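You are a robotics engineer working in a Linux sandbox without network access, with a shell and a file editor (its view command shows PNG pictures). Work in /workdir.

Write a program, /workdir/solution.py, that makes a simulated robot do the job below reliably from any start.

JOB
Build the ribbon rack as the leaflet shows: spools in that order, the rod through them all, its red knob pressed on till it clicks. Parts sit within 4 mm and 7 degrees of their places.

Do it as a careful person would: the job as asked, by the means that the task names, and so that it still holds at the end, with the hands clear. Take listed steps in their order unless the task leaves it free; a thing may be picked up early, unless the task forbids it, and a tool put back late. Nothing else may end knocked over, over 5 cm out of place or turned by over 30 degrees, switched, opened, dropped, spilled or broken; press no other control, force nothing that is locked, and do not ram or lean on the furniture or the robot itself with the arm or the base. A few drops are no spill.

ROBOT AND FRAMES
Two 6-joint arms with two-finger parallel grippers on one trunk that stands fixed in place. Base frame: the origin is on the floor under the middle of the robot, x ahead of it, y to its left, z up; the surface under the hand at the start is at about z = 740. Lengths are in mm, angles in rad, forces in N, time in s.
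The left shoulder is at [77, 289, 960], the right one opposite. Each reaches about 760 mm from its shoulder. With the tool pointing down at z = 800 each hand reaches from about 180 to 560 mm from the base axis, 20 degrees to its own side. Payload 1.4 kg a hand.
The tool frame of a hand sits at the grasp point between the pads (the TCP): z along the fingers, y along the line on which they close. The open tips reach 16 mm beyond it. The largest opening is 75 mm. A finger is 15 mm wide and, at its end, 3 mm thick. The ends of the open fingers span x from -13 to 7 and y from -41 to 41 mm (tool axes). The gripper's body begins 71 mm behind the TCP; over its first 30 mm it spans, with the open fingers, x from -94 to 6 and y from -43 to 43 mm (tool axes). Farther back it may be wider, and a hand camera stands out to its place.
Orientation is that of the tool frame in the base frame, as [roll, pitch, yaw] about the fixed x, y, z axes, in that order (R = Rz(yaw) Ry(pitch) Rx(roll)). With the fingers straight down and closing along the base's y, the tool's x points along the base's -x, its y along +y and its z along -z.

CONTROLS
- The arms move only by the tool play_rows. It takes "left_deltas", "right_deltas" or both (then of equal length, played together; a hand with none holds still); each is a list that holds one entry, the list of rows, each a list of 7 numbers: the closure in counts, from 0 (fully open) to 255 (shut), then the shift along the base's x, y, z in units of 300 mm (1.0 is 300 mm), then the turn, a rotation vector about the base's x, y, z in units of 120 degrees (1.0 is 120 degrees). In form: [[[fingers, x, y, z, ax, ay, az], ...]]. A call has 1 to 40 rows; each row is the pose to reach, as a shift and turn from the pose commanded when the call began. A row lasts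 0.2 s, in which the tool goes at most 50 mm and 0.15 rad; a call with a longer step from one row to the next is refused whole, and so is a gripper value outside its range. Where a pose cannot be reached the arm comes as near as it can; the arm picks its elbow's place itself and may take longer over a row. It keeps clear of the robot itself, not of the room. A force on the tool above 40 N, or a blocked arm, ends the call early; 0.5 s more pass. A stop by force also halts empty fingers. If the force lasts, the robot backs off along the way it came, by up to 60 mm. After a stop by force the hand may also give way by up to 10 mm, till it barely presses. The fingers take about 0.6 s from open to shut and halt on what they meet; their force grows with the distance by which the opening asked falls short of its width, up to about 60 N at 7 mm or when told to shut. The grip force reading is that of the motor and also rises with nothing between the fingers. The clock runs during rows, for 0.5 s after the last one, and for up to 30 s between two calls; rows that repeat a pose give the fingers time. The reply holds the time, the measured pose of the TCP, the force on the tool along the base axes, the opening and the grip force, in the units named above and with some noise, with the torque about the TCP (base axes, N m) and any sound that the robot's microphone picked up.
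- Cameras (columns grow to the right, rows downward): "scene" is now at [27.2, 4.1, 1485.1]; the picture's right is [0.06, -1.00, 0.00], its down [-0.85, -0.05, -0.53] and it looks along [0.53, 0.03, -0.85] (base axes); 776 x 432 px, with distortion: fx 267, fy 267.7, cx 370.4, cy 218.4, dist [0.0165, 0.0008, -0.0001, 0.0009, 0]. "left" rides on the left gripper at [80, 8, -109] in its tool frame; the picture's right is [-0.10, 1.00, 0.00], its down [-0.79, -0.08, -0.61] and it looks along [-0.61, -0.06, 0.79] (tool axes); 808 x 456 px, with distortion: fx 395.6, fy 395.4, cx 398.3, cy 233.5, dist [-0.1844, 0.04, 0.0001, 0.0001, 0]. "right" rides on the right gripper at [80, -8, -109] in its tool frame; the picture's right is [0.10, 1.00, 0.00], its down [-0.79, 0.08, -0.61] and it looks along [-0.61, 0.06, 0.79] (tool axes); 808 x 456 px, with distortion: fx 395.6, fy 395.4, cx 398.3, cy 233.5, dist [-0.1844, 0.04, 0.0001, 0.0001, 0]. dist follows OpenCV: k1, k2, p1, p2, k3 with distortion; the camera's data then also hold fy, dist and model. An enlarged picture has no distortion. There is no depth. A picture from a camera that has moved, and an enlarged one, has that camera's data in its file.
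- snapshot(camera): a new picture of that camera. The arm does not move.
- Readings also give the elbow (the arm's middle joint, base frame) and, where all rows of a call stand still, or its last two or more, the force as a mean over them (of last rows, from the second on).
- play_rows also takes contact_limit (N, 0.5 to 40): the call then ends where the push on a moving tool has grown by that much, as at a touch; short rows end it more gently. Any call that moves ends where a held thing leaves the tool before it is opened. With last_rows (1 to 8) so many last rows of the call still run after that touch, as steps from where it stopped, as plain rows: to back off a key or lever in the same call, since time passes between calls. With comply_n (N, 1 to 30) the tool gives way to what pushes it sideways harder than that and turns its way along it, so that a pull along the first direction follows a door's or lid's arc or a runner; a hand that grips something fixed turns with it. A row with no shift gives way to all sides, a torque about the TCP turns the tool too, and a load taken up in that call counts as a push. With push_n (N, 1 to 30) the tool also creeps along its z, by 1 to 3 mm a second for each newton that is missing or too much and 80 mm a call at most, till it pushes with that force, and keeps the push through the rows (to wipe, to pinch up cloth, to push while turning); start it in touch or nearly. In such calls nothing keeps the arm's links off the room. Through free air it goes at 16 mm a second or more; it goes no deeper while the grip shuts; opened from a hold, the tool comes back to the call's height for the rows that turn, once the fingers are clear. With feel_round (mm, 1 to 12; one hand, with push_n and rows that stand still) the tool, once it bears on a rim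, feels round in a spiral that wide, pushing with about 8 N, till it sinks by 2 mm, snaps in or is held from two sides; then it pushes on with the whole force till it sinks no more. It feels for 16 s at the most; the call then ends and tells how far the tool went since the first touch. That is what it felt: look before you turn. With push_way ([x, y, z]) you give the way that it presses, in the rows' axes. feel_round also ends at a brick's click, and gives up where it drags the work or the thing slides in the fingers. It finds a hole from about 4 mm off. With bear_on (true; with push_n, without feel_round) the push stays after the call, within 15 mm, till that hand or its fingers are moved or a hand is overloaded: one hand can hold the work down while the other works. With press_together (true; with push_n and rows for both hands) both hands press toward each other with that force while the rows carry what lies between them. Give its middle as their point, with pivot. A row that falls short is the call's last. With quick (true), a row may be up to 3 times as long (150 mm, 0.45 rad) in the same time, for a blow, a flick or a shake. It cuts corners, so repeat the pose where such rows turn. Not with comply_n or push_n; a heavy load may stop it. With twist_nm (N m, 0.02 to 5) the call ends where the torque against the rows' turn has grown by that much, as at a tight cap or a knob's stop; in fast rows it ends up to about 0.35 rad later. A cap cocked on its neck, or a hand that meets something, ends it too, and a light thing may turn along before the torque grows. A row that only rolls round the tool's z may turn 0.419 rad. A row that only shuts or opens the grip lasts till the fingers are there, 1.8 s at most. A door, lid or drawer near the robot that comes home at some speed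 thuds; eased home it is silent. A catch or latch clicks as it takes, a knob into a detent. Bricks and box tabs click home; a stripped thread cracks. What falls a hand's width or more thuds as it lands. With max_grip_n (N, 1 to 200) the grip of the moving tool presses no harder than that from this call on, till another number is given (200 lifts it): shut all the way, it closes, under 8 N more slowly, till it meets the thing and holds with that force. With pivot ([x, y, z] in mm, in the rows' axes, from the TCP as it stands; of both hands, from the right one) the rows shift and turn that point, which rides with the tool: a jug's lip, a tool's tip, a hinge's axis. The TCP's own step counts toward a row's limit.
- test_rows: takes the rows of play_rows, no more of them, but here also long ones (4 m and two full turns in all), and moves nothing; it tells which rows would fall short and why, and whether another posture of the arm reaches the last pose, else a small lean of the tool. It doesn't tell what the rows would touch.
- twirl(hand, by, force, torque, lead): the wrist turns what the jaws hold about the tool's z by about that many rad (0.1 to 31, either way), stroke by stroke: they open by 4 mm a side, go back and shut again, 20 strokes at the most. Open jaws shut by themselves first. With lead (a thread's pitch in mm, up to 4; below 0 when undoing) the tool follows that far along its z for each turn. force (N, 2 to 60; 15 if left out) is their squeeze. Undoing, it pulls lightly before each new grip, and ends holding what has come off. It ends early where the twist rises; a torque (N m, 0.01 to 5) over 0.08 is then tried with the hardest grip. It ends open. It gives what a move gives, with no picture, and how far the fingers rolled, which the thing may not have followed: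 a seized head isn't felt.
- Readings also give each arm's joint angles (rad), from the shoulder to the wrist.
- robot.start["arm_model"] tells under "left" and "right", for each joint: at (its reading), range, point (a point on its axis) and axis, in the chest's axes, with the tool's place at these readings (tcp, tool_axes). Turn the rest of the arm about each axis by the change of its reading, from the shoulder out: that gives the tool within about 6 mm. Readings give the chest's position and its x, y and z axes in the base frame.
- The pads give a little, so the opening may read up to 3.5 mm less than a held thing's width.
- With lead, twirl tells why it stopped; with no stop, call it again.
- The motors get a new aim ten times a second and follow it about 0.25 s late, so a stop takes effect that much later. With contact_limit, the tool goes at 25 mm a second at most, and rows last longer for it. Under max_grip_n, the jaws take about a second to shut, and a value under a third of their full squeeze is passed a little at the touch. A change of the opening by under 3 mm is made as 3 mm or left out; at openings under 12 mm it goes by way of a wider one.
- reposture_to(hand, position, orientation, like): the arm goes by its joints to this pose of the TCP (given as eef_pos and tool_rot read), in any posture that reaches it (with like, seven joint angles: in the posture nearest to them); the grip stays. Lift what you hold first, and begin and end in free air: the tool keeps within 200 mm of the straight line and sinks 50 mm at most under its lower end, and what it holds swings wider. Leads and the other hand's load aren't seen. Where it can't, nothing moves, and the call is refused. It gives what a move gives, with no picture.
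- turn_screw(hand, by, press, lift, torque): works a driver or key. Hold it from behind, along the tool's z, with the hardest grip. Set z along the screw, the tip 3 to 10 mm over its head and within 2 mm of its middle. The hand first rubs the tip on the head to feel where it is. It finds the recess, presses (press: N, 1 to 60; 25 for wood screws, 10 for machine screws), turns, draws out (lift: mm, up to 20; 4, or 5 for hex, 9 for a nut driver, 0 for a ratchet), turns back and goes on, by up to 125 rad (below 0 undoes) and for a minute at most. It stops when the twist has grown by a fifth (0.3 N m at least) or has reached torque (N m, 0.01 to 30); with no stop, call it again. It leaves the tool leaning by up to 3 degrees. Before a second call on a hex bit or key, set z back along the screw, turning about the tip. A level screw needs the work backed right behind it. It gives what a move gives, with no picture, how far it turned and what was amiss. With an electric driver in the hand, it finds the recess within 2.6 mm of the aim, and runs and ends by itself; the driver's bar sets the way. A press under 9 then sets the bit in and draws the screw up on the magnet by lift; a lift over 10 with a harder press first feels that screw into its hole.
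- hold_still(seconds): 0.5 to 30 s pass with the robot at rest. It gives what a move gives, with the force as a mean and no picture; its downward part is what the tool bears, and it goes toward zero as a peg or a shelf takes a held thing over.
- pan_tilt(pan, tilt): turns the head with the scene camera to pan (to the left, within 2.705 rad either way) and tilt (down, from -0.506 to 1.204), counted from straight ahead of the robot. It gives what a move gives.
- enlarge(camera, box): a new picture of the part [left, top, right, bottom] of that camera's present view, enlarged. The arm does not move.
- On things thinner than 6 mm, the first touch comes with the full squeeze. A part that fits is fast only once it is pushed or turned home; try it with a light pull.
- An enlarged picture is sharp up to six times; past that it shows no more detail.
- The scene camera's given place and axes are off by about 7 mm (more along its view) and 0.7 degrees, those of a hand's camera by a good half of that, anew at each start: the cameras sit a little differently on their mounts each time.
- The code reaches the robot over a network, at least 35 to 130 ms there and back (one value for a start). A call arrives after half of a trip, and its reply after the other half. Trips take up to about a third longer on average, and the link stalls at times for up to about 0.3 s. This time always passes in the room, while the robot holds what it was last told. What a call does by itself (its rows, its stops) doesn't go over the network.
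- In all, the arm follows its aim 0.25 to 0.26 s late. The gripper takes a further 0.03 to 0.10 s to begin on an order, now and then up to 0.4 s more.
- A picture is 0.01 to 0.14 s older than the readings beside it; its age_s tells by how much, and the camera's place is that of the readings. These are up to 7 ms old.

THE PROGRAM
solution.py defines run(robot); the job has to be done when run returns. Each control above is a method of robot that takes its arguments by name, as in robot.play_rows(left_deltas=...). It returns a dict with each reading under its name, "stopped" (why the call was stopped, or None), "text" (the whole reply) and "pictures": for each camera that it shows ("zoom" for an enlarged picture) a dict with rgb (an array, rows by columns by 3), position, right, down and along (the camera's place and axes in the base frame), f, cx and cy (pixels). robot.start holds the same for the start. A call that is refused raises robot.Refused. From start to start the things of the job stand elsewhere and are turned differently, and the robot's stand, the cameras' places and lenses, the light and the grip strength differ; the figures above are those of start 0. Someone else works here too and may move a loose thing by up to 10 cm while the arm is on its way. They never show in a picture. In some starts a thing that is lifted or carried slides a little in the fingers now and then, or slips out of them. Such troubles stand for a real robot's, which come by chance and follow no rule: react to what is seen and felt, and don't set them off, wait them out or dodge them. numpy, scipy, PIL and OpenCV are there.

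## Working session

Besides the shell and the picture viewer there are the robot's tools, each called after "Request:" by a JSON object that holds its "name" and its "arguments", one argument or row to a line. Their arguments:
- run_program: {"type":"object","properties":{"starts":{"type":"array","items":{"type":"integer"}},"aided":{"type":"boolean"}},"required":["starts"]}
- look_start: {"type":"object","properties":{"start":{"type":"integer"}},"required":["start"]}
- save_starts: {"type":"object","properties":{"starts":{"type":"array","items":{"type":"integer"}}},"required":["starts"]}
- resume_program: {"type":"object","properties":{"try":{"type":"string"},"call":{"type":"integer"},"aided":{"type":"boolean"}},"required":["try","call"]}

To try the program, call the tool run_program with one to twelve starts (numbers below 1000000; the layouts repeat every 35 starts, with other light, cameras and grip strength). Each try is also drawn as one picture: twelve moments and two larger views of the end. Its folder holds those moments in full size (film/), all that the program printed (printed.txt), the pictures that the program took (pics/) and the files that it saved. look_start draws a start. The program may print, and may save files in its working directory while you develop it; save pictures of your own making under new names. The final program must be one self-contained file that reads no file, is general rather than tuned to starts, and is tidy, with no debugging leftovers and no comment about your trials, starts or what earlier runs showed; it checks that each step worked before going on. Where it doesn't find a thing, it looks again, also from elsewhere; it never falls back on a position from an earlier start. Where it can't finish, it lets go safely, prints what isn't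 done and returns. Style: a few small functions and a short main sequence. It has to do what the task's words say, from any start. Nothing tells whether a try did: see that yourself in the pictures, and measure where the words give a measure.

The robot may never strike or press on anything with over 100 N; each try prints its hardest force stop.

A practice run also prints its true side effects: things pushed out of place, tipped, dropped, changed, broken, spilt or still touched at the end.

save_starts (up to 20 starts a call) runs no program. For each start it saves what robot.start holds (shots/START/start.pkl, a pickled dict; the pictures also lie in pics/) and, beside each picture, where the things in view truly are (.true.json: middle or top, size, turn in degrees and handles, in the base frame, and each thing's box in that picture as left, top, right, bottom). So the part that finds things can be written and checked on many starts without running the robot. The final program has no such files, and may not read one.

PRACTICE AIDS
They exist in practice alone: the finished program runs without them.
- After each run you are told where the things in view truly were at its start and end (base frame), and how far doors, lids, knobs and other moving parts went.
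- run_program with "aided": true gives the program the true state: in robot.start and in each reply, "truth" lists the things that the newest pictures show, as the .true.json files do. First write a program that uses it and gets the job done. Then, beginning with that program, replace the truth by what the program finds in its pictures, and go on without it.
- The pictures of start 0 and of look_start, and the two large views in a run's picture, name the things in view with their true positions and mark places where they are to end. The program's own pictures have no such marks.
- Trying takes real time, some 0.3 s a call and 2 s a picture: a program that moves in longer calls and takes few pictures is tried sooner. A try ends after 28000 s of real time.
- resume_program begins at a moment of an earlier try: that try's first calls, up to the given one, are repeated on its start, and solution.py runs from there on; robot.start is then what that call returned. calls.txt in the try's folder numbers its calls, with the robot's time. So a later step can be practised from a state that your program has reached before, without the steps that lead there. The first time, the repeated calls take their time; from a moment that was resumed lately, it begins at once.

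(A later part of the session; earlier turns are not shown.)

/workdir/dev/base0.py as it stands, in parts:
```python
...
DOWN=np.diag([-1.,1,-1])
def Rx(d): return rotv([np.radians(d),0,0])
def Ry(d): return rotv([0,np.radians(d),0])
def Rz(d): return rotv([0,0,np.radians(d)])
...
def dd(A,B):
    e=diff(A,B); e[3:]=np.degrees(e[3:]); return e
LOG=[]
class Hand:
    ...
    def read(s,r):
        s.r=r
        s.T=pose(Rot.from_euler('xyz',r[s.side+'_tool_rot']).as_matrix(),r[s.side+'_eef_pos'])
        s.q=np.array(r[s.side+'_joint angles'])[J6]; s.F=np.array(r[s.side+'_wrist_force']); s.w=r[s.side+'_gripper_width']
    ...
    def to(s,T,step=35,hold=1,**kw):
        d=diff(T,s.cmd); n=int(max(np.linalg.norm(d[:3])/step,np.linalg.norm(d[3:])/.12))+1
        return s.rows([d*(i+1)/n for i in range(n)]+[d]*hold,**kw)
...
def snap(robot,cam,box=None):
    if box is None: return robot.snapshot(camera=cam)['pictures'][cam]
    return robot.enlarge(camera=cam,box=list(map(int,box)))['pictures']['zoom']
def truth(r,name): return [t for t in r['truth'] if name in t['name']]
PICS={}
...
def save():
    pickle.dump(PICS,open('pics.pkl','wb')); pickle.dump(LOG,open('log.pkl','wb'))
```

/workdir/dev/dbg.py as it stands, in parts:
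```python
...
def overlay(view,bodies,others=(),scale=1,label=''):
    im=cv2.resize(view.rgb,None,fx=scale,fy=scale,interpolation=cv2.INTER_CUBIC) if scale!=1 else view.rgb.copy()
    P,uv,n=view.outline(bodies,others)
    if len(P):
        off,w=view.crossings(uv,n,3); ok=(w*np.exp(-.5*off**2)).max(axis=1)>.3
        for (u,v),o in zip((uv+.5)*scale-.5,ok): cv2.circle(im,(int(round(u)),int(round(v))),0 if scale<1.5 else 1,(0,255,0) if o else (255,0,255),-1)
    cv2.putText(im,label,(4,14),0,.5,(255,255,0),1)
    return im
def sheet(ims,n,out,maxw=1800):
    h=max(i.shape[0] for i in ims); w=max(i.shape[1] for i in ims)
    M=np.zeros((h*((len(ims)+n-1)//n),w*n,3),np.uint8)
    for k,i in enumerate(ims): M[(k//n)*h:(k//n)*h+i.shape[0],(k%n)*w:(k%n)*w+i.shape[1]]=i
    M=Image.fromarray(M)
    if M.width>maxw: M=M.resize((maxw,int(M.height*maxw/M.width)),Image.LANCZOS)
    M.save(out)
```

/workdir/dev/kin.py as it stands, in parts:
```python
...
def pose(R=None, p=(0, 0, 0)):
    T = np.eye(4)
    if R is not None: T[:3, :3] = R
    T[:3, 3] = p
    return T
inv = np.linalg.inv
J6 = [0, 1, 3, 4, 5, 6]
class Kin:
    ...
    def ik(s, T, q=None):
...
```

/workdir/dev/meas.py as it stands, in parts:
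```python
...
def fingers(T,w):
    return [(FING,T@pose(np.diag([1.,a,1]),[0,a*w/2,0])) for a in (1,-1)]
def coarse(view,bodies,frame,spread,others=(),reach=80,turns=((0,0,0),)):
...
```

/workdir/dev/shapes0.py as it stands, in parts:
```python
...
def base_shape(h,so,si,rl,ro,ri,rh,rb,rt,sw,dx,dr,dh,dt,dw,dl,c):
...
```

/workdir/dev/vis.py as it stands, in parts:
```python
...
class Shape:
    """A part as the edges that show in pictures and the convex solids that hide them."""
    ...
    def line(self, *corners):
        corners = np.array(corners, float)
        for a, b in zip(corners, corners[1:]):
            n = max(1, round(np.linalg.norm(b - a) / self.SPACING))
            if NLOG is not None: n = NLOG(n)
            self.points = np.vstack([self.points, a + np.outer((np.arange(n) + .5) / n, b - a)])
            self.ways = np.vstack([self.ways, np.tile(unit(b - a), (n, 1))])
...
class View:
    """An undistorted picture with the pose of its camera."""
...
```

View /tmp/all.png

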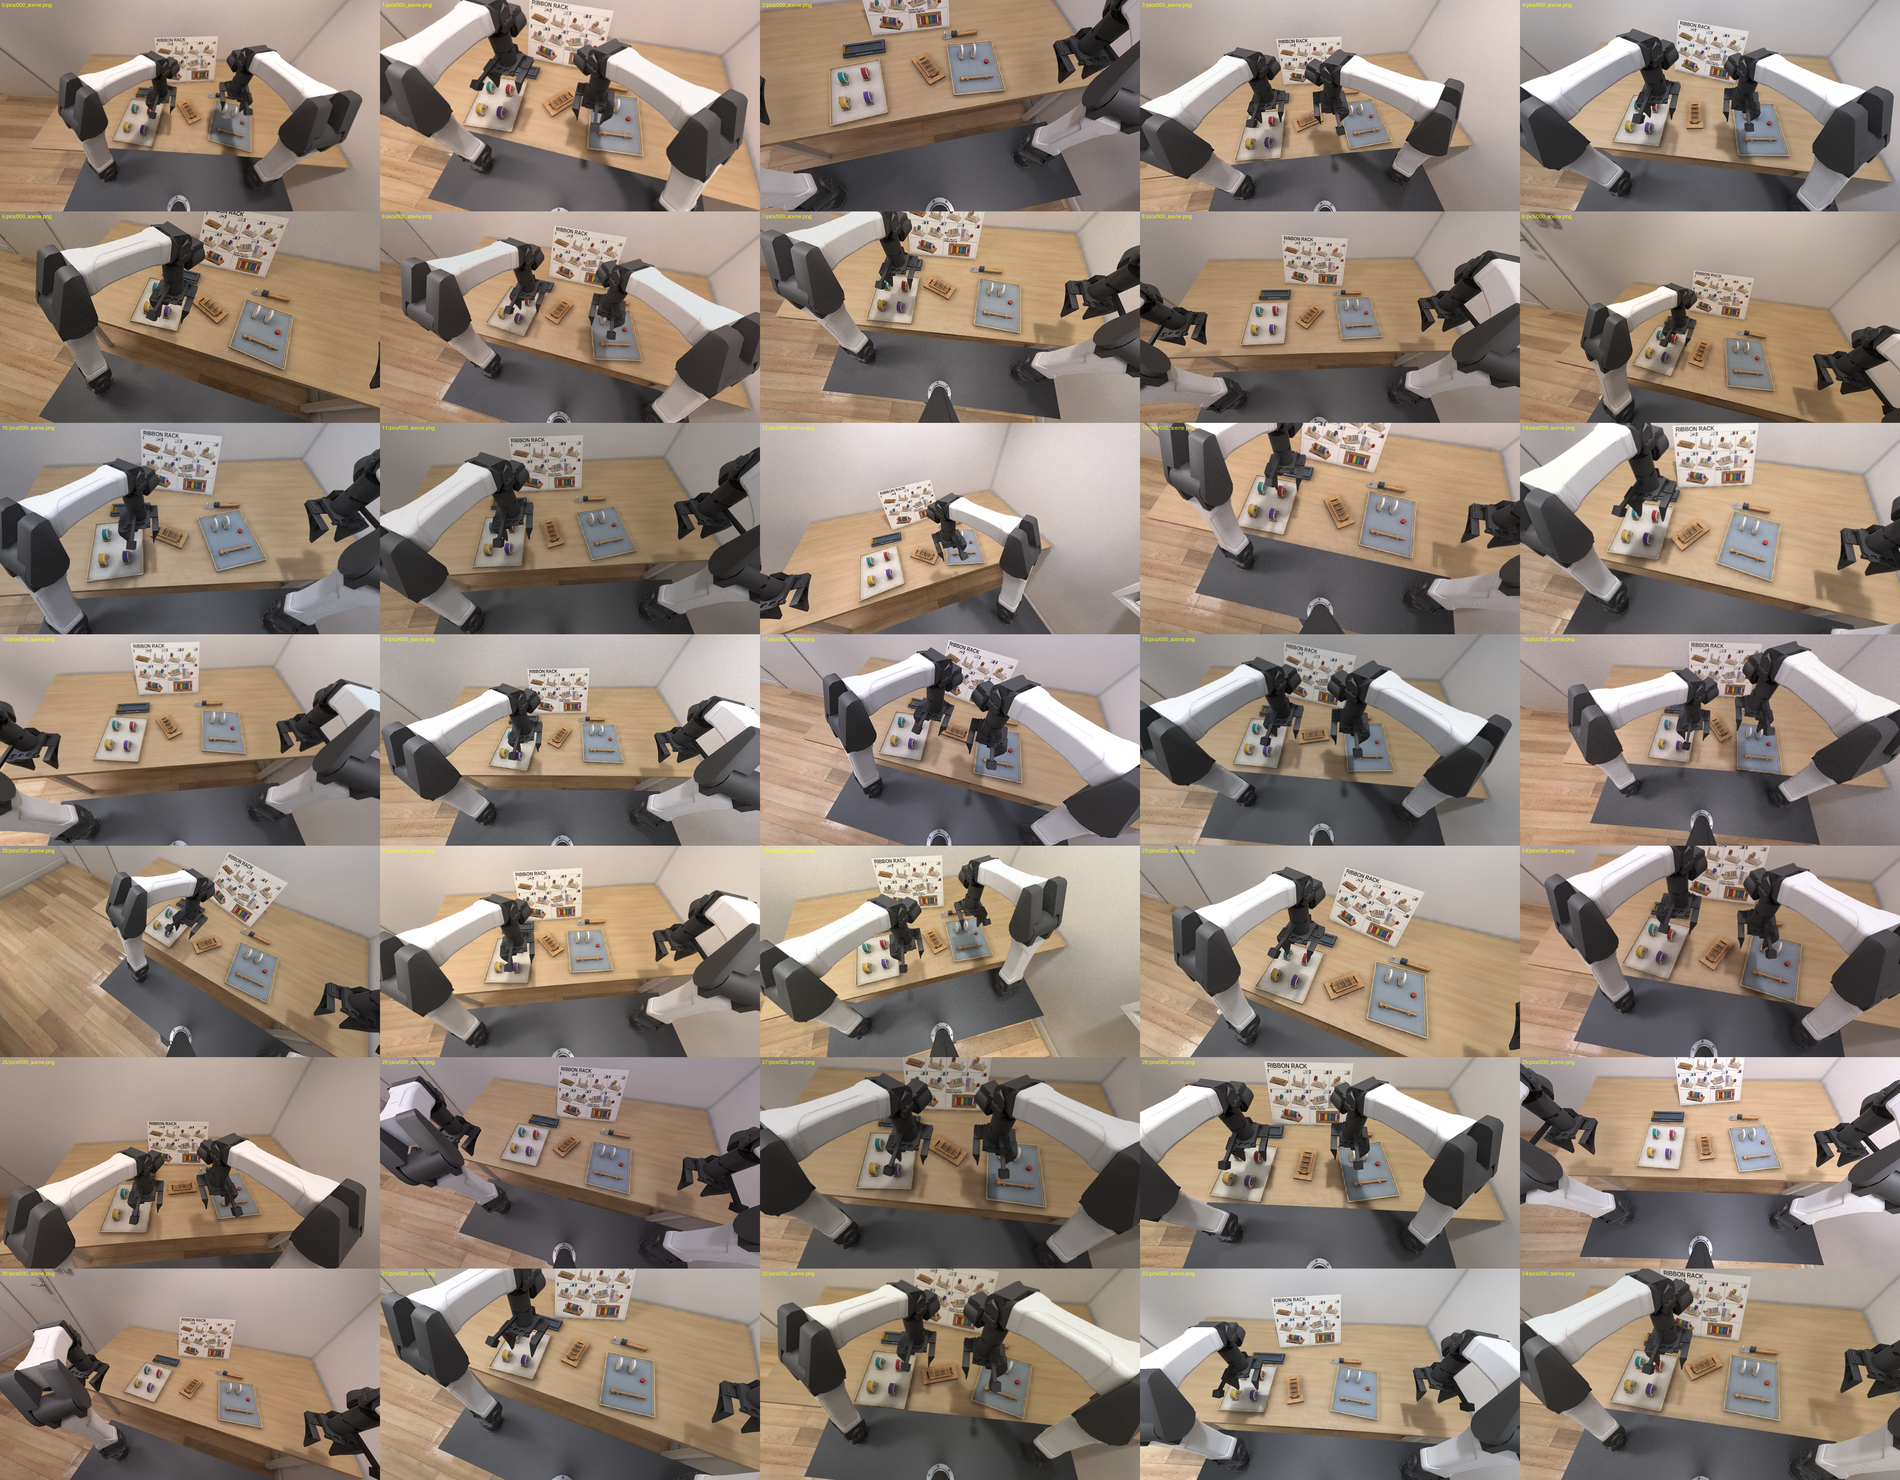

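```bash
cd /workdir && cat > dev/e6.py <<'E'
def run(robot):
    L,Rr=Hand(robot,'left'),Hand(robot,'right')
    X=np.array(truth(robot.start,'rack base')[0]['centre'],float)
    PICS['truth']=truth(robot.start,'rack base')[0]; PICS['start']={k:v for k,v in robot.start.items() if k!='pictures'}
    PICS['start']['pictures']={k:{a:b for a,b in v.items() if a!='rgb'} for k,v in robot.start['pictures'].items()}
    park={'left':pose(DOWN,[260,470,980]),'right':pose(DOWN,[260,-470,980])}
    L.to(park['left']); Rr.to(park['right'])
    rng=np.random.default_rng(1)
    for H in (L,Rr):
        PICS[H.side+'F']=snap(robot,H.side,[204,130,604,356])
        n=0
        yaws=np.linspace(-130,80,22)*(1 if H.side=='left' else -1)
        for yaw in yaws:
          for _ in range(60):
            Rm=Rz(yaw+rng.uniform(-8,8))@Ry(-rng.uniform(-35,45))@Rx(rng.uniform(-15,15))@DOWN
            c=np.array([80,8 if H.side=='left' else -8,-109.]); a=np.array([-.42+rng.uniform(-.1,.15),rng.uniform(-.3,.3),.9])
            dist=rng.uniform(220,330)
            T=pose(Rm,X-Rm@(c+a*dist))
            q,e=H.kin.ik(T,H.q)
            if e<.2 and T[2,3]>875 and (q-H.kin.lo).min()>.1 and (H.kin.hi-q).min()>.1: break
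          else: continue
          H.to(T)
          p=snap(robot,H.side,[0,0,808,456]); d=X-p['position']; z=d@p['along']
          u=398+395*(d@p['right'])/z; v=233+395*(d@p['down'])/z; h=395*110/z; w=h*808/456
          u=np.clip(u,w,808-w); v=np.clip(v,h,456-h)
          p=snap(robot,H.side,[u-w,v-h,u+w,v+h])
          PICS['%s%d'%(H.side,n)]=dict(p,q=H.q.copy(),T=H.T.copy(),F=H.F.copy(),cmd=H.cmd.copy(),qprev=np.array(LOG[-2][2][H.side+'_joint angles'])[J6]); n+=1
        H.to(park[H.side])
        PICS[H.side+'F2']=snap(robot,H.side,[204,130,604,356])
    save()
E
cat dev/kin.py dev/base0.py dev/e6.py > solution.py
```

```text
(no output)
```

Request:
{"name": "run_program", "arguments": {
  "starts": [17,8,10],
  "aided": true
}}

```text
start 17: the program ran to its end; ended at 92 s after 140 calls; force stops 0; side effects: none; picture: runs/011_start17/film.png
truly, at the start (base frame, mm): ribbon rack base middle [488.0, 47.0, 759.0], turned -97.0 degrees; red ribbon spool middle [471.0, 278.0, 773.0], turned 5.0 degrees; yellow ribbon spool middle [333.0, 366.0, 773.0], turned 5.0 degrees; teal ribbon spool middle [462.0, 377.0, 773.0], turned 5.0 degrees; purple ribbon spool middle [341.0, 266.0, 773.0], turned 5.0 degrees; white rack end middle [493.0, -149.0, 781.0], turned -87.0 degrees; white rack end middle [495.0, -209.0, 781.0], turned -87.0 degrees; wooden ribbon rod middle [355.0, -210.0, 760.0], turned -84.0 degrees; red end knob middle [448.0, -271.0, 754.0], turned -87.0 degrees; ribbon spool tray middle [402.0, 322.0, 749.0], turned -85.0 degrees; ribbon rod tray middle [425.0, -207.0, 748.0], turned -87.0 degrees; iron type holder middle [640.0, 290.0, 750.0], turned -90.0 degrees
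truly, at the end (base frame, mm): ribbon rack base middle [488.0, 47.0, 759.0], turned -97.0 degrees; red ribbon spool middle [471.0, 278.0, 773.0], turned 5.0 degrees; yellow ribbon spool middle [333.0, 366.0, 773.0], turned 5.0 degrees; teal ribbon spool middle [462.0, 377.0, 773.0], turned 5.0 degrees; purple ribbon spool middle [341.0, 266.0, 773.0], turned 5.0 degrees; white rack end middle [493.0, -149.0, 781.0], turned -87.0 degrees; white rack end middle [495.0, -209.0, 781.0], turned -87.0 degrees; wooden ribbon rod middle [355.0, -210.0, 760.0], turned -84.0 degrees; red end knob middle [448.0, -271.0, 754.0], turned -87.0 degrees; ribbon spool tray middle [402.0, 322.0, 749.0], turned -85.0 degrees; ribbon rod tray middle [425.0, -207.0, 748.0], turned -87.0 degrees

start 8: the program ran to its end; ended at 89 s after 140 calls; force stops 0; side effects: none; picture: runs/011_start8/film.png
truly, at the start (base frame, mm): ribbon rack base middle [506.0, 45.0, 759.0], turned 142.0 degrees; red ribbon spool middle [538.0, 260.0, 773.0], turned 1.0 degrees; yellow ribbon spool middle [406.0, 357.0, 773.0], turned 1.0 degrees; teal ribbon spool middle [536.0, 360.0, 773.0], turned 1.0 degrees; purple ribbon spool middle [408.0, 257.0, 773.0], turned 1.0 degrees; white rack end middle [563.0, -189.0, 781.0], turned -88.0 degrees; white rack end middle [566.0, -249.0, 781.0], turned -88.0 degrees; wooden ribbon rod middle [426.0, -250.0, 760.0], turned -84.0 degrees; red end knob middle [519.0, -311.0, 754.0], turned -88.0 degrees; ribbon spool tray middle [472.0, 308.0, 749.0], turned -89.0 degrees; ribbon rod tray middle [496.0, -247.0, 748.0], turned -88.0 degrees
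truly, at the end (base frame, mm): ribbon rack base middle [506.0, 45.0, 759.0], turned 142.0 degrees; red ribbon spool middle [538.0, 260.0, 773.0], turned 1.0 degrees; yellow ribbon spool middle [406.0, 357.0, 773.0], turned 1.0 degrees; teal ribbon spool middle [536.0, 360.0, 773.0], turned 1.0 degrees; purple ribbon spool middle [408.0, 257.0, 773.0], turned 1.0 degrees; white rack end middle [563.0, -189.0, 781.0], turned -88.0 degrees; white rack end middle [566.0, -249.0, 781.0], turned -88.0 degrees; wooden ribbon rod middle [426.0, -250.0, 760.0], turned -84.0 degrees; red end knob middle [519.0, -311.0, 754.0], turned -88.0 degrees; ribbon spool tray middle [472.0, 308.0, 749.0], turned -89.0 degrees; ribbon rod tray middle [496.0, -247.0, 748.0], turned -88.0 degrees

start 10: the program ran to its end; ended at 93 s after 140 calls; force stops 0; side effects: none; picture: runs/011_start10/film.png
truly, at the start (base frame, mm): ribbon rack base middle [464.0, 31.0, 759.0], turned 63.0 degrees; red ribbon spool middle [480.0, 233.0, 773.0], turned 5.0 degrees; yellow ribbon spool middle [342.0, 321.0, 773.0], turned 5.0 degrees; teal ribbon spool middle [471.0, 332.0, 773.0], turned 5.0 degrees; purple ribbon spool middle [350.0, 222.0, 773.0], turned 5.0 degrees; white rack end middle [496.0, -196.0, 781.0], turned -79.0 degrees; white rack end middle [508.0, -255.0, 781.0], turned -79.0 degrees; wooden ribbon rod middle [369.0, -277.0, 760.0], turned -76.0 degrees; red end knob middle [470.0, -323.0, 754.0], turned -79.0 degrees; ribbon spool tray middle [411.0, 277.0, 749.0], turned -85.0 degrees; ribbon rod tray middle [438.0, -263.0, 748.0], turned -79.0 degrees; iron type holder middle [640.0, 240.0, 750.0], turned -90.0 degrees
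truly, at the end (base frame, mm): ribbon rack base middle [464.0, 31.0, 759.0], turned 63.0 degrees; red ribbon spool middle [480.0, 233.0, 773.0], turned 5.0 degrees; yellow ribbon spool middle [342.0, 321.0, 773.0], turned 5.0 degrees; teal ribbon spool middle [471.0, 332.0, 773.0], turned 5.0 degrees; purple ribbon spool middle [350.0, 222.0, 773.0], turned 5.0 degrees; white rack end middle [496.0, -196.0, 781.0], turned -79.0 degrees; white rack end middle [508.0, -255.0, 781.0], turned -79.0 degrees; wooden ribbon rod middle [369.0, -277.0, 760.0], turned -76.0 degrees; red end knob middle [470.0, -323.0, 754.0], turned -79.0 degrees; ribbon spool tray middle [411.0, 277.0, 749.0], turned -85.0 degrees; ribbon rod tray middle [438.0, -263.0, 748.0], turned -79.0 degrees
```

```bash
cd /workdir && cat > dev/an6.py <<'E'
import sys
exec(open('/workdir/dev/meas.py').read())
BASEP.update(h=16.0,so=63.32,si=54.8,rl=53.63,ro=28.75,ri=23.67,rh=29.63,rb=8.06,rt=18.65,sw=21.11,dx=28.3,dh=36,dt=1.55,dw=22.04,dl=34,c=.9)
B=base_shape(**BASEP)
def jaws(w):
    s=Shape()
    for a in (1,-1):
        p=lambda x,y,z:(x,a*(w/2+y),z)
        s.line(p(5.09,3.18,14.47),p(5.47,7.55,-11.57),p(5.63,19.85,-41.3))
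        s.line(p(5.09,0,15.97),p(5.09,3.18,15.97))
        s.line(p(5.09,0,15.47),p(-7.8,0,14.26),p(-44.1,1.72,-27.5))
    return s
out={}
for run in sys.argv[1:]:
    P=pickle.load(open(run+'/pics.pkl','rb')); t=P['truth']; O=pose(Rz(t['yaw']),[*t['centre'][:2],740])
    st=P['start']
    for side in ('left','right'):
        tool=pose(Rot.from_euler('xyz',st[side+'_tool_rot']).as_matrix(),st[side+'_eef_pos'])
        pc=st['pictures'][side]
        nom=inv(tool)@pose(Rot.from_matrix(np.array([pc[k] for k in ('right','down','along')]).T).as_matrix(),pc['position'])
        for nm in ('F','F2'):
            v=View(P[side+nm]); v.faint=.08; v.T=nom.copy()
            M,sc,sd=coarse(v,[(jaws(75),np.eye(4))],nom,[5,5,5,1,1,1],reach=70)
            mount=inv(M)@nom
            print(run,side,'mount',dd(mount,nom),'sc %.2f'%sc,sd)
        rec=[]; ims=[]
        for n in range(30):
            if side+str(n) not in P: break
            p=P[side+str(n)]; v=View(p); Tr=v.T@inv(nom); v.T=Tr@mount; v.blockers=fingers(Tr,75)
            M,sc,sd=coarse(v,[(B,O)],O,[20,20,20,5,5,5],reach=130,turns=((0,0,0),(0,0,4),(0,0,-4)))
            Tt=inv(M)@Tr
            print(n,'%.2f'%sc,p['q'],dd(Tt,Tr),sd.max())
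            rec.append(dict(sc=sc,Tt=Tt,Tr=Tr,**{k:p[k] for k in ('q','qprev','F','cmd')}))
            if n<12: ims.append(overlay(v,[(B,M@O)],label='%d %.2f'%(n,sc)))
        out[run,side]=(rec,O,st)
        sheet(ims,3,'/tmp/o_%s.png'%side)
pickle.dump(out,open('/tmp/an6.pkl','wb'))
E
time python3 dev/an6.py runs/011_start17 runs/011_start8 runs/011_start10
```

```text
runs/011_start17 left mount [-1.83 -0.03  7.48 -0.26 -0.08 -0.13] sc 0.85 [1.02 0.55 0.22 0.25 0.37 0.15]
runs/011_start17 left mount [-1.85  0.06  7.51 -0.25 -0.08 -0.09] sc 0.85 [1.02 0.55 0.22 0.25 0.37 0.15]
0 0.74 [ 0.51  0.68  1.24  1.2   1.61 -1.67] [ 5.46  3.27 -4.26  4.01  1.85 -3.88] 0.31060124927033533
1 0.72 [ 0.67  0.67  1.11  1.24  1.82 -1.55] [ 7.2   3.51 -3.48  4.9   1.75 -3.69] 0.3772224113471857
2 0.73 [ 0.75  0.76  1.09  1.24  1.87 -1.18] [ 8.64  5.03 -1.06  5.43  1.41 -3.61] 0.36234629686806547
3 0.73 [ 0.23  0.99  0.7   1.36  1.04 -1.57] [-0.2   1.46 -8.5   3.29  1.14 -3.14] 0.2692518359113329
4 0.67 [ 0.46  0.81  1.01  1.07  1.37 -1.14] [ 3.21  4.09 -8.36  4.32  1.37 -3.27] 0.28771930683752606
5 0.71 [ 0.58  0.66  1.11  1.36  1.61 -0.72] [ 7.28  6.29 -2.46  4.21  1.78 -3.96] 0.28479512944667673
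6 0.65 [ 0.48  0.7   1.22  1.07  1.33 -0.84] [ 5.61  6.59 -4.68  4.34  1.5  -3.52] 0.22105018067714927
7 0.65 [ 0.6   0.18  1.97  0.49  1.57 -0.28] [ 5.62  7.54 -8.95  5.57  0.83 -2.49] 0.23347422787975203
8 0.72 [ 0.4   0.31  1.75  0.74  1.43 -0.41] [ 3.7   6.27 -6.83  4.65  1.51 -2.88] 0.268235537123652
9 0.68 [ 0.55  0.97  0.76  1.36  1.31 -0.19] [  0.07  10.85 -11.12   4.64   1.99  -3.87] 0.22630870636401534
10 0.69 [ 0.49  0.56  1.27  1.06  1.32 -0.01] [ 3.61  6.82 -8.8   4.33  0.81 -3.33] 0.25419329710412936
11 0.68 [ 0.23  0.19  2.01  0.61  1.37 -0.07] [ 2.    4.2  -8.07  4.23  2.13 -2.84] 0.35078254076816073
12 0.71 [0.57 0.76 1.09 1.15 1.65 0.33] [ 3.3   8.19 -4.65  4.83  1.62 -3.53] 0.21007892376615542
13 0.69 [0.67 0.66 1.19 1.23 1.81 0.61] [ 4.35  6.92 -3.06  5.51  1.77 -3.65] 0.2305549152665557
14 0.71 [0.87 0.56 1.39 0.84 2.01 0.99] [ 5.43  9.93 -8.77  6.62  0.59 -2.82] 0.23374183577018778
15 0.69 [0.55 0.72 1.24 0.94 1.75 0.86] [ 2.11  7.29 -7.07  5.56  1.79 -2.98] 0.17384085551984801
16 0.68 [0.45 0.87 0.9  1.32 1.55 1.02] [-0.3   4.83 -6.38  4.63  1.84 -3.79] 0.20123455969034637
17 0.69 [0.56 0.56 1.34 1.13 1.52 1.37] [  1.44   5.92 -10.14   5.1    1.31  -3.67] 0.2360959520937854
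18 0.73 [0.83 0.7  1.23 1.24 1.9  1.78] [ 5.43  8.58 -6.12  5.57  1.03 -3.91] 0.2227199729384069
19 0.73 [0.18 0.5  1.58 1.06 1.02 1.2 ] [ 0.14 -2.2  -8.82  3.49  1.21 -3.32] 0.2760362162008997
20 0.73 [0.3  0.7  1.16 1.09 1.19 1.67] [ -1.13  -3.16 -12.32   4.77   1.3   -3.22] 0.3353577374919967
21 0.70 [0.43 0.68 1.24 1.2  1.37 1.81] [ -1.6    0.28 -10.41   4.82   0.85  -3.76] 0.2558952446330959
runs/011_start17 right mount [-1.98  0.62  2.57 -0.11  0.18 -0.14] sc 0.83 [1.04 0.52 0.22 0.24 0.38 0.14]
runs/011_start17 right mount [-1.99  0.61  2.58 -0.11  0.18 -0.15] sc 0.83 [1.04 0.52 0.22 0.24 0.38 0.14]
0 0.71 [ 0.34  0.79  1.13  1.23  1.15 -1.8 ] [-1.7  -4.37 -3.47 -0.71  1.92 -1.49] 0.4229025524775085
1 0.73 [ 0.35  0.91  0.84  1.26  1.11 -1.55] [-2.32 -4.98 -4.69 -0.54  2.03 -1.51] 0.33428797282040235
2 0.74 [ 0.61  0.66  1.3   1.06  1.4  -1.29] [-2.74 -4.55 -3.61 -0.93  1.57 -1.34] 0.2991404712264942
3 0.75 [ 0.63  0.74  1.03  1.14  1.41 -1.16] [-2.17 -6.27 -4.25 -0.8   1.53 -1.5 ] 0.27294675224521453
4 0.75 [ 0.56  0.86  0.79  1.29  1.34 -1.01] [-2.57 -5.13 -3.92 -0.72  1.56 -1.45] 0.27768028508086257
5 0.68 [ 0.28  0.81  1.13  0.85  0.95 -0.98] [-2.4  -3.78 -4.24 -0.31  2.29 -1.2 ] 0.37631156778695285
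6 0.73 [ 0.71  0.96  0.69  1.37  1.62 -0.48] [-2.48 -3.65 -3.25 -0.67  1.28 -1.36] 0.24875065843390487
7 0.74 [ 0.49  0.38  1.69  0.66  1.09 -0.56] [-1.8  -4.73 -4.54 -0.61  1.96 -1.3 ] 0.31714193457723433
8 0.70 [0.86 0.29 1.96 0.35 1.63 0.01] [-0.96 -4.16 -5.85 -0.53  1.37 -0.99] 0.33360072147140946
9 0.66 [0.78 0.98 0.69 1.17 1.6  0.11] [-1.16 -4.94 -4.79 -0.41  1.29 -1.15] 0.23603599955505097
10 0.74 [ 0.55  0.62  1.28  0.92  1.59 -0.04] [-1.36 -4.15 -4.55 -0.29  1.42 -1.49] 0.29450496778157786
11 0.73 [0.82 0.4  1.88 0.19 1.63 0.35] [-0.19 -4.15 -6.37 -0.53  1.63 -0.89] 0.26669006070800794
12 0.68 [0.72 0.81 0.85 1.17 1.45 0.49] [-0.56 -5.93 -4.76 -0.28  1.35 -0.96] 0.25949181882736816
13 0.67 [0.73 0.73 1.15 0.96 1.56 0.72] [ 1.77 -6.81 -5.09 -0.25  1.58 -1.31] 0.24086064781658534
14 0.66 [0.85 0.81 0.9  1.15 1.79 0.89] [ 1.47 -5.51 -4.83 -0.4   1.43 -1.22] 0.22278272954343528
15 0.66 [0.94 0.82 1.02 0.92 1.93 1.18] [ 2.41 -4.91 -6.22 -0.72  1.19 -1.29] 0.2645209074659102
16 0.67 [0.96 1.01 0.67 1.17 1.95 1.25] [ 3.41 -5.96 -5.54 -0.64  1.02 -1.41] 0.27449222213374935
17 0.70 [0.43 1.01 0.74 1.33 1.16 1.11] [ 1.04 -6.   -4.57 -0.13  1.17 -1.42] 0.2618082193259308
18 0.69 [0.47 1.1  0.58 1.33 1.33 1.34] [ 1.85 -6.19 -4.63 -0.4   1.67 -1.56] 0.24311589066516473
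19 0.71 [0.58 0.81 0.9  1.23 1.33 1.65] [ 1.88 -5.2  -5.17 -0.79  1.74 -1.46] 0.2575502622705021
20 0.71 [0.45 0.89 0.87 1.39 1.09 1.66] [ 2.34 -6.41 -4.04 -0.37  1.52 -1.44] 0.28578381682900467
21 0.72 [0.34 0.6  1.63 0.69 1.01 1.77] [ 3.11 -4.35 -3.47 -0.68  2.21 -1.42] 0.250422080705813
runs/011_start8 left mount [-2.77  0.08  1.41 -0.2  -0.17 -0.19] sc 0.83 [1.05 0.51 0.22 0.23 0.38 0.14]
runs/011_start8 left mount [-2.8   0.35  1.45 -0.15 -0.17 -0.09] sc 0.83 [1.05 0.5  0.23 0.23 0.38 0.15]
0 0.66 [ 0.49  0.76  1.1   1.25  1.6  -1.68] [-2.34 -1.3  -2.51 -2.69 -2.5   1.19] 0.27740423499234174
1 0.68 [ 0.64  0.75  0.96  1.3   1.81 -1.57] [-4.16 -6.99 -2.43 -1.87 -1.98  0.65] 0.28635179908731406
2 0.71 [ 0.72  0.83  0.95  1.28  1.87 -1.21] [-5.22 -2.01 -6.26 -3.31 -1.87  0.94] 0.3005189634946559
3 0.65 [ 0.44  0.97  0.73  1.23  1.33 -1.33] [-0.82 -1.5   0.26 -2.2  -2.22  0.64] 0.2065813614921248
4 0.69 [ 0.53  0.73  1.01  1.38  1.61 -0.93] [-1.87 -4.07 -4.08 -2.5  -1.97  1.01] 0.2911973687491842
5 0.67 [ 0.45  0.85  0.98  1.24  1.31 -1.05] [-1.04 -2.79 -1.1  -2.01 -2.29  0.8 ] 0.2172756653308102
6 0.74 [ 0.5   0.24  1.91  0.52  1.44 -0.53] [-3.62 -1.91  2.2  -2.45 -2.11  0.14] 0.31230608323340536
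7 0.75 [ 0.33  0.44  1.58  0.84  1.36 -0.65] [-1.97 -1.41  0.99 -2.15 -2.72  0.59] 0.2666036746666269
8 0.73 [ 0.43  0.74  0.97  1.3   1.25 -0.42] [-1.7  -3.79 -0.47 -2.   -2.38  0.74] 0.3083990079335397
9 0.75 [ 0.12  0.51  1.56  0.85  1.25 -0.52] [-0.84  0.72  1.92 -1.72 -3.    0.69] 0.3624074634961629
10 0.72 [ 0.53  0.81  0.99  1.18  1.59 -0.06] [-2.24 -4.48 -1.95 -2.69 -1.98  0.55] 0.2411128056721398
11 0.71 [0.59 0.62 1.25 1.11 1.76 0.17] [-2.95 -4.86 -3.22 -3.09 -1.68  0.5 ] 0.255703622305925
12 0.74 [0.78 0.38 1.68 0.59 1.83 0.56] [-5.85 -5.21 -0.04 -2.93 -1.24 -0.28] 0.24418811544190158
13 0.66 [0.5  0.79 1.13 0.95 1.66 0.48] [-1.29 -2.39  0.23 -2.62 -2.14  0.62] 0.22720292079826698
14 0.65 [0.84 0.98 0.74 1.37 2.   1.1 ] [-4.05 -6.92 -5.75 -2.96 -1.11  0.84] 0.2659862713460758
15 0.72 [0.47 0.67 1.18 1.22 1.48 0.94] [ 0.17 -3.33 -0.71 -2.45 -2.15  1.01] 0.2778102415313895
16 0.72 [0.75 0.53 1.51 0.99 1.89 1.33] [-4.1  -6.43 -2.96 -2.98 -1.52  0.71] 0.2721169626126728
17 0.63 [0.79 0.92 0.78 1.4  1.99 1.58] [-3.07 -4.66 -5.31 -3.04 -1.72  0.75] 0.2650844690007709
18 0.73 [0.15 0.74 1.19 1.33 1.03 0.96] [ 0.75  0.42  0.99 -1.46 -3.25  1.31] 0.34083460165160034
19 0.75 [0.29 0.97 0.66 1.4  1.16 1.46] [-3.16  0.4   2.9  -2.48 -3.4   0.71] 0.35560228240222325
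20 0.73 [0.39 0.83 0.99 1.35 1.37 1.6 ] [-0.66 -1.37 -0.51 -2.66 -3.    0.89] 0.26517392559971575
21 0.71 [0.35 0.99 0.72 1.25 1.47 1.71] [ 0.87 -3.06  2.21 -1.87 -2.07  0.57] 0.31616203026391176
runs/011_start8 right mount [ 4.95 -0.42 -1.83 -0.15  0.06 -0.34] sc 0.86 [0.97 0.52 0.24 0.24 0.35 0.16]
runs/011_start8 right mount [ 4.95 -0.42 -1.83 -0.15  0.06 -0.34] sc 0.86 [0.97 0.52 0.24 0.24 0.35 0.16]
0 0.77 [ 0.33  0.89  0.95  1.33  1.15 -1.81] [-0.65 -4.69 -6.44 -2.11  1.15 -1.93] 0.3438021768702067
1 0.78 [ 0.34  1.04  0.59  1.38  1.11 -1.57] [-1.71 -4.61 -7.21 -2.12  1.78 -2.16] 0.3064213349682097
2 0.79 [ 0.59  0.73  1.19  1.11  1.4  -1.31] [-0.48 -5.77 -3.27 -2.22  0.64 -2.42] 0.2591148942545663
3 0.78 [ 0.6   0.82  0.9   1.19  1.41 -1.19] [-0.57 -5.59 -3.61 -2.06  0.68 -2.68] 0.23871348975778212
4 0.79 [ 0.53  1.01  0.51  1.42  1.33 -1.03] [-1.76 -4.7  -4.61 -2.33  1.03 -2.42] 0.2480914546173015
5 0.78 [ 0.27  0.9   0.96  0.94  0.95 -0.99] [-2.47 -2.61 -7.12 -1.79  2.5  -2.31] 0.3184831444284861
6 0.77 [ 0.41  0.56  1.42  0.9   0.99 -0.84] [-1.91 -3.63 -5.27 -2.28  1.92 -2.12] 0.2835453745749685
7 0.80 [ 0.72  0.29  1.96  0.36  1.47 -0.26] [-0.58 -4.07 -5.2  -1.34  1.05 -2.64] 0.3321679092538275
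8 0.75 [ 0.73  1.02  0.61  1.21  1.53 -0.09] [ 0.34 -4.18 -4.77 -1.81  0.44 -2.75] 0.23255658417026753
9 0.77 [ 0.49  0.76  1.04  1.01  1.51 -0.25] [-1.45 -2.61 -4.91 -1.63  1.03 -2.75] 0.2347567254935519
10 0.77 [0.71 0.41 1.86 0.2  1.46 0.14] [-0.4  -3.67 -5.38 -1.03  1.66 -2.35] 0.2870123783976062
11 0.79 [0.66 0.9  0.68 1.28 1.38 0.28] [-1.1  -1.41 -5.19 -2.18  0.63 -2.43] 0.2621373846785049
12 0.78 [0.67 0.78 1.05 1.02 1.49 0.5 ] [ 1.13 -3.01 -5.38 -1.78  0.75 -2.59] 0.24828571406773564
13 0.81 [0.79 0.77 0.97 1.08 1.72 0.66] [ 0.04 -2.31 -4.87 -1.2   0.13 -2.4 ] 0.2677244814737647
14 0.82 [0.89 0.72 1.19 0.77 1.83 0.95] [ 1.63 -3.34 -6.21 -0.81  0.13 -2.44] 0.30396106003980167
15 0.81 [0.92 0.85 0.98 0.94 1.87 1.03] [ 3.41 -4.22 -5.2  -0.77 -0.01 -2.52] 0.31986767329322285
16 0.77 [0.78 1.   0.68 1.32 1.87 1.39] [ 2.44 -2.83 -4.27 -1.3  -0.36 -2.3 ] 0.21694666572226992
17 0.80 [0.81 0.72 1.2  0.91 1.95 1.31] [ 3.09 -4.25 -5.04 -0.69 -0.27 -2.48] 0.23959886188626275
18 0.82 [0.67 0.55 1.45 0.88 1.67 1.39] [ 2.25 -3.55 -5.54 -1.27  0.24 -2.55] 0.2368842862924539
19 0.77 [0.87 1.15 0.47 1.41 1.97 1.92] [ 2.79 -3.68 -4.32 -0.93 -0.84 -2.03] 0.2631022874919437
20 0.81 [0.29 0.83 1.22 1.02 0.98 1.51] [ 0.71 -0.84 -6.91 -2.37  1.8  -2.12] 0.24628024648730676
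21 0.77 [0.37 0.88 1.07 1.14 1.08 1.75] [ 0.09 -0.97 -7.17 -2.65  1.15 -2.15] 0.25265689461401253
runs/011_start10 left mount [10.    1.98 -5.96  0.16  0.08  0.1 ] sc 0.86 [0.9  0.49 0.26 0.23 0.33 0.16]
runs/011_start10 left mount [10.    1.97 -5.95  0.16  0.08  0.11] sc 0.86 [0.9  0.49 0.26 0.23 0.33 0.16]
0 0.73 [ 0.57  0.62  1.31  1.17  1.61 -1.6 ] [ 1.15 14.77 -3.47  2.46  2.27  4.04] 0.34589796048856614
1 0.71 [ 0.73  0.63  1.17  1.24  1.83 -1.48] [ 2.69 17.56 -5.65  1.47  1.4   3.97] 0.3389824363607323
2 0.72 [ 0.43  0.78  0.96  1.43  1.45 -1.62] [-0.17 13.18 -2.91  2.49  2.76  4.12] 0.35700732199582774
3 0.71 [ 0.81  0.84  0.94  1.37  1.87 -0.93] [ 2.97 15.9  -3.54  1.24  0.41  3.61] 0.28330070419698283
4 0.66 [ 0.27  0.68  1.26  0.99  1.07 -1.31] [-3.88  9.88 -7.7   1.2   4.95  3.86] 0.35541538944912193
5 0.65 [ 0.52  0.69  1.22  0.93  1.44 -0.92] [-1.99 11.77 -6.79  1.5   3.45  4.12] 0.2719634692450537
6 0.72 [ 0.67  0.63  1.16  1.34  1.62 -0.45] [ 3.34 13.43 -3.15  1.94  2.07  3.86] 0.3241127600868179
7 0.62 [ 0.55  0.63  1.35  0.96  1.37 -0.59] [-0.43 12.32 -5.38  2.17  3.36  4.1 ] 0.25345238762096045
8 0.66 [0.76 0.19 1.97 0.51 1.73 0.01] [ 2.62 14.31 -8.67  0.85  2.66  3.87] 0.29170431340193187
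9 0.66 [ 0.53  0.22  1.87  0.69  1.53 -0.12] [ 2.43 12.48 -7.51  0.73  3.39  3.83] 0.29759446186208127
10 0.71 [0.6  0.88 0.93 1.22 1.33 0.04] [ 2.69 11.38 -3.02  2.96  3.07  4.14] 0.24805587528306333
11 0.70 [0.58 0.49 1.39 0.95 1.4  0.26] [ 1.5   8.32 -6.25  2.28  3.38  4.12] 0.270386853644563
12 0.74 [0.39 0.04 2.19 0.53 1.49 0.26] [ 0.65  7.64 -6.18  0.62  3.56  4.12] 0.3282800986282273
13 0.70 [0.64 0.73 1.14 1.15 1.68 0.57] [ 3.08  8.14 -4.82  2.52  1.43  4.4 ] 0.23954191732610594
14 0.68 [0.74 0.7  1.11 1.32 1.82 0.87] [ 5.76 10.2  -4.04  2.12  0.62  3.82] 0.2554125685806174
15 0.71 [0.53 0.89 0.81 1.41 1.56 0.79] [ 4.16  7.09 -4.42  3.02  1.64  4.39] 0.24520882488438417
16 0.71 [0.93 0.92 0.76 1.33 2.11 1.45] [ 8.89 11.78 -5.84  1.38  0.07  3.28] 0.30357127316653876
17 0.71 [0.63 0.74 1.22 1.06 1.83 1.3 ] [ 6.5  11.42 -5.15  1.72  1.34  4.07] 0.22084477611772
18 0.69 [0.52 0.73 1.16 1.21 1.57 1.44] [ 6.16  8.86 -5.12  2.78  2.12  4.12] 0.2359097006235865
19 0.71 [0.55 0.82 1.03 1.31 1.51 1.53] [ 6.48 10.45 -6.61  3.25  1.39  4.17] 0.30003104274023745
20 0.75 [0.3  0.67 1.23 1.21 1.19 1.42] [ 5.83  5.67 -4.78  2.94  3.99  4.02] 0.3289891758408515
21 0.73 [0.35 0.18 2.04 0.63 1.1  1.78] [  7.14   8.52 -10.07   2.05   4.65   4.  ] 0.3059592460609861
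runs/011_start10 right mount [ 2.59 -3.91 -3.22 -0.24 -0.23  0.34] sc 0.86 [0.96 0.48 0.24 0.22 0.35 0.15]
runs/011_start10 right mount [ 2.6  -3.91 -3.2  -0.23 -0.24  0.33] sc 0.85 [0.96 0.48 0.24 0.22 0.35 0.15]
0 0.75 [ 0.92  0.89  0.84  1.29  1.98 -1.47] [ 1.58 -8.72 -8.88 -0.5   2.07  0.37] 0.34225387723307843
1 0.72 [ 0.63  0.91  0.66  1.36  1.53 -1.38] [-0.07 -6.26 -6.62 -0.7   1.77  0.56] 0.2732683335561918
2 0.78 [ 0.46  0.73  1.09  1.35  1.09 -1.42] [ 0.59 -3.15 -3.45  0.36  1.37  0.23] 0.27255780944672425
3 0.76 [ 0.34  0.49  1.65  0.68  1.05 -1.38] [-0.34 -2.17 -6.42  0.16  1.42  0.37] 0.3336280280945664
4 0.76 [ 0.57  0.23  2.    0.58  1.3  -0.83] [ 0.56 -3.38 -4.51 -0.74  1.78  0.6 ] 0.4416717790513123
5 0.77 [ 0.59  0.89  0.95  0.99  1.38 -0.76] [ 1.11 -7.15 -6.19 -0.51  1.88  0.5 ] 0.22009771019703098
6 0.78 [ 0.59  0.23  1.94  0.51  1.48 -0.45] [ 0.79 -4.77 -6.56 -0.71  1.82  0.63] 0.37065397631151237
7 0.78 [ 0.54  0.45  1.57  0.77  1.59 -0.49] [-1.22 -3.63 -6.2  -0.37  1.89  0.7 ] 0.36120806689945784
8 0.79 [ 0.65  0.61  1.31  0.95  1.73 -0.21] [-0.54 -4.83 -5.83 -0.51  2.24  0.73] 0.32667702534390886
9 0.79 [0.89 0.76 1.14 1.07 1.68 0.2 ] [ 1.82 -6.75 -6.04 -1.1   1.91  0.59] 0.26585870486079394
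10 0.74 [ 0.61  0.21  2.07  0.24  1.54 -0.  ] [ 0.86 -4.3  -7.68 -1.07  1.73  0.75] 0.3445326594561997
11 0.77 [0.75 0.69 1.19 0.9  1.56 0.26] [ 1.71 -6.76 -6.23 -0.97  1.9   0.67] 0.2393029312681789
12 0.77 [0.81 0.68 1.11 1.13 1.78 0.6 ] [ 0.85 -6.72 -6.1  -0.99  2.22  0.44] 0.24887569897378872
13 0.80 [0.79 0.32 1.88 0.48 1.69 0.7 ] [ 0.62 -4.5  -7.47 -1.26  1.88  1.03] 0.25262073499599463
14 0.80 [0.99 0.28 1.96 0.57 2.2  1.08] [ 2.18 -5.55 -8.34 -1.69  2.21  0.58] 0.3226299786313006
15 0.76 [0.82 0.48 1.52 0.85 1.82 1.1 ] [ 0.6  -5.45 -6.66 -0.96  2.26  0.87] 0.22370731685370035
16 0.70 [0.76 0.81 1.07 1.08 1.86 1.14] [ 0.34 -5.67 -6.32 -0.84  2.46  0.52] 0.20512408206993865
17 0.74 [0.59 0.81 1.07 1.03 1.53 1.22] [ 0.61 -6.91 -5.98 -0.11  1.85  0.56] 0.22212139726206775
18 0.74 [0.81 0.62 1.4  0.9  1.9  1.47] [ 0.58 -5.32 -7.36 -1.04  2.41  0.6 ] 0.19419222979032771
19 0.76 [0.58 0.81 1.08 1.01 1.55 1.56] [ 0.68 -6.33 -6.39 -0.24  2.02  0.57] 0.2258183772459055
20 0.75 [0.42 0.83 1.05 1.13 1.07 1.61] [ 0.37 -5.9  -3.95  0.86  1.06  0.32] 0.3420210028026
21 0.73 [0.42 0.46 1.62 0.94 1.2  1.8 ] [ 1.77 -2.67 -2.97  0.49  2.06  0.53] 0.3111588064896275
real	0m46.642s
user	0m46.673s
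sys	0m0.159s
```

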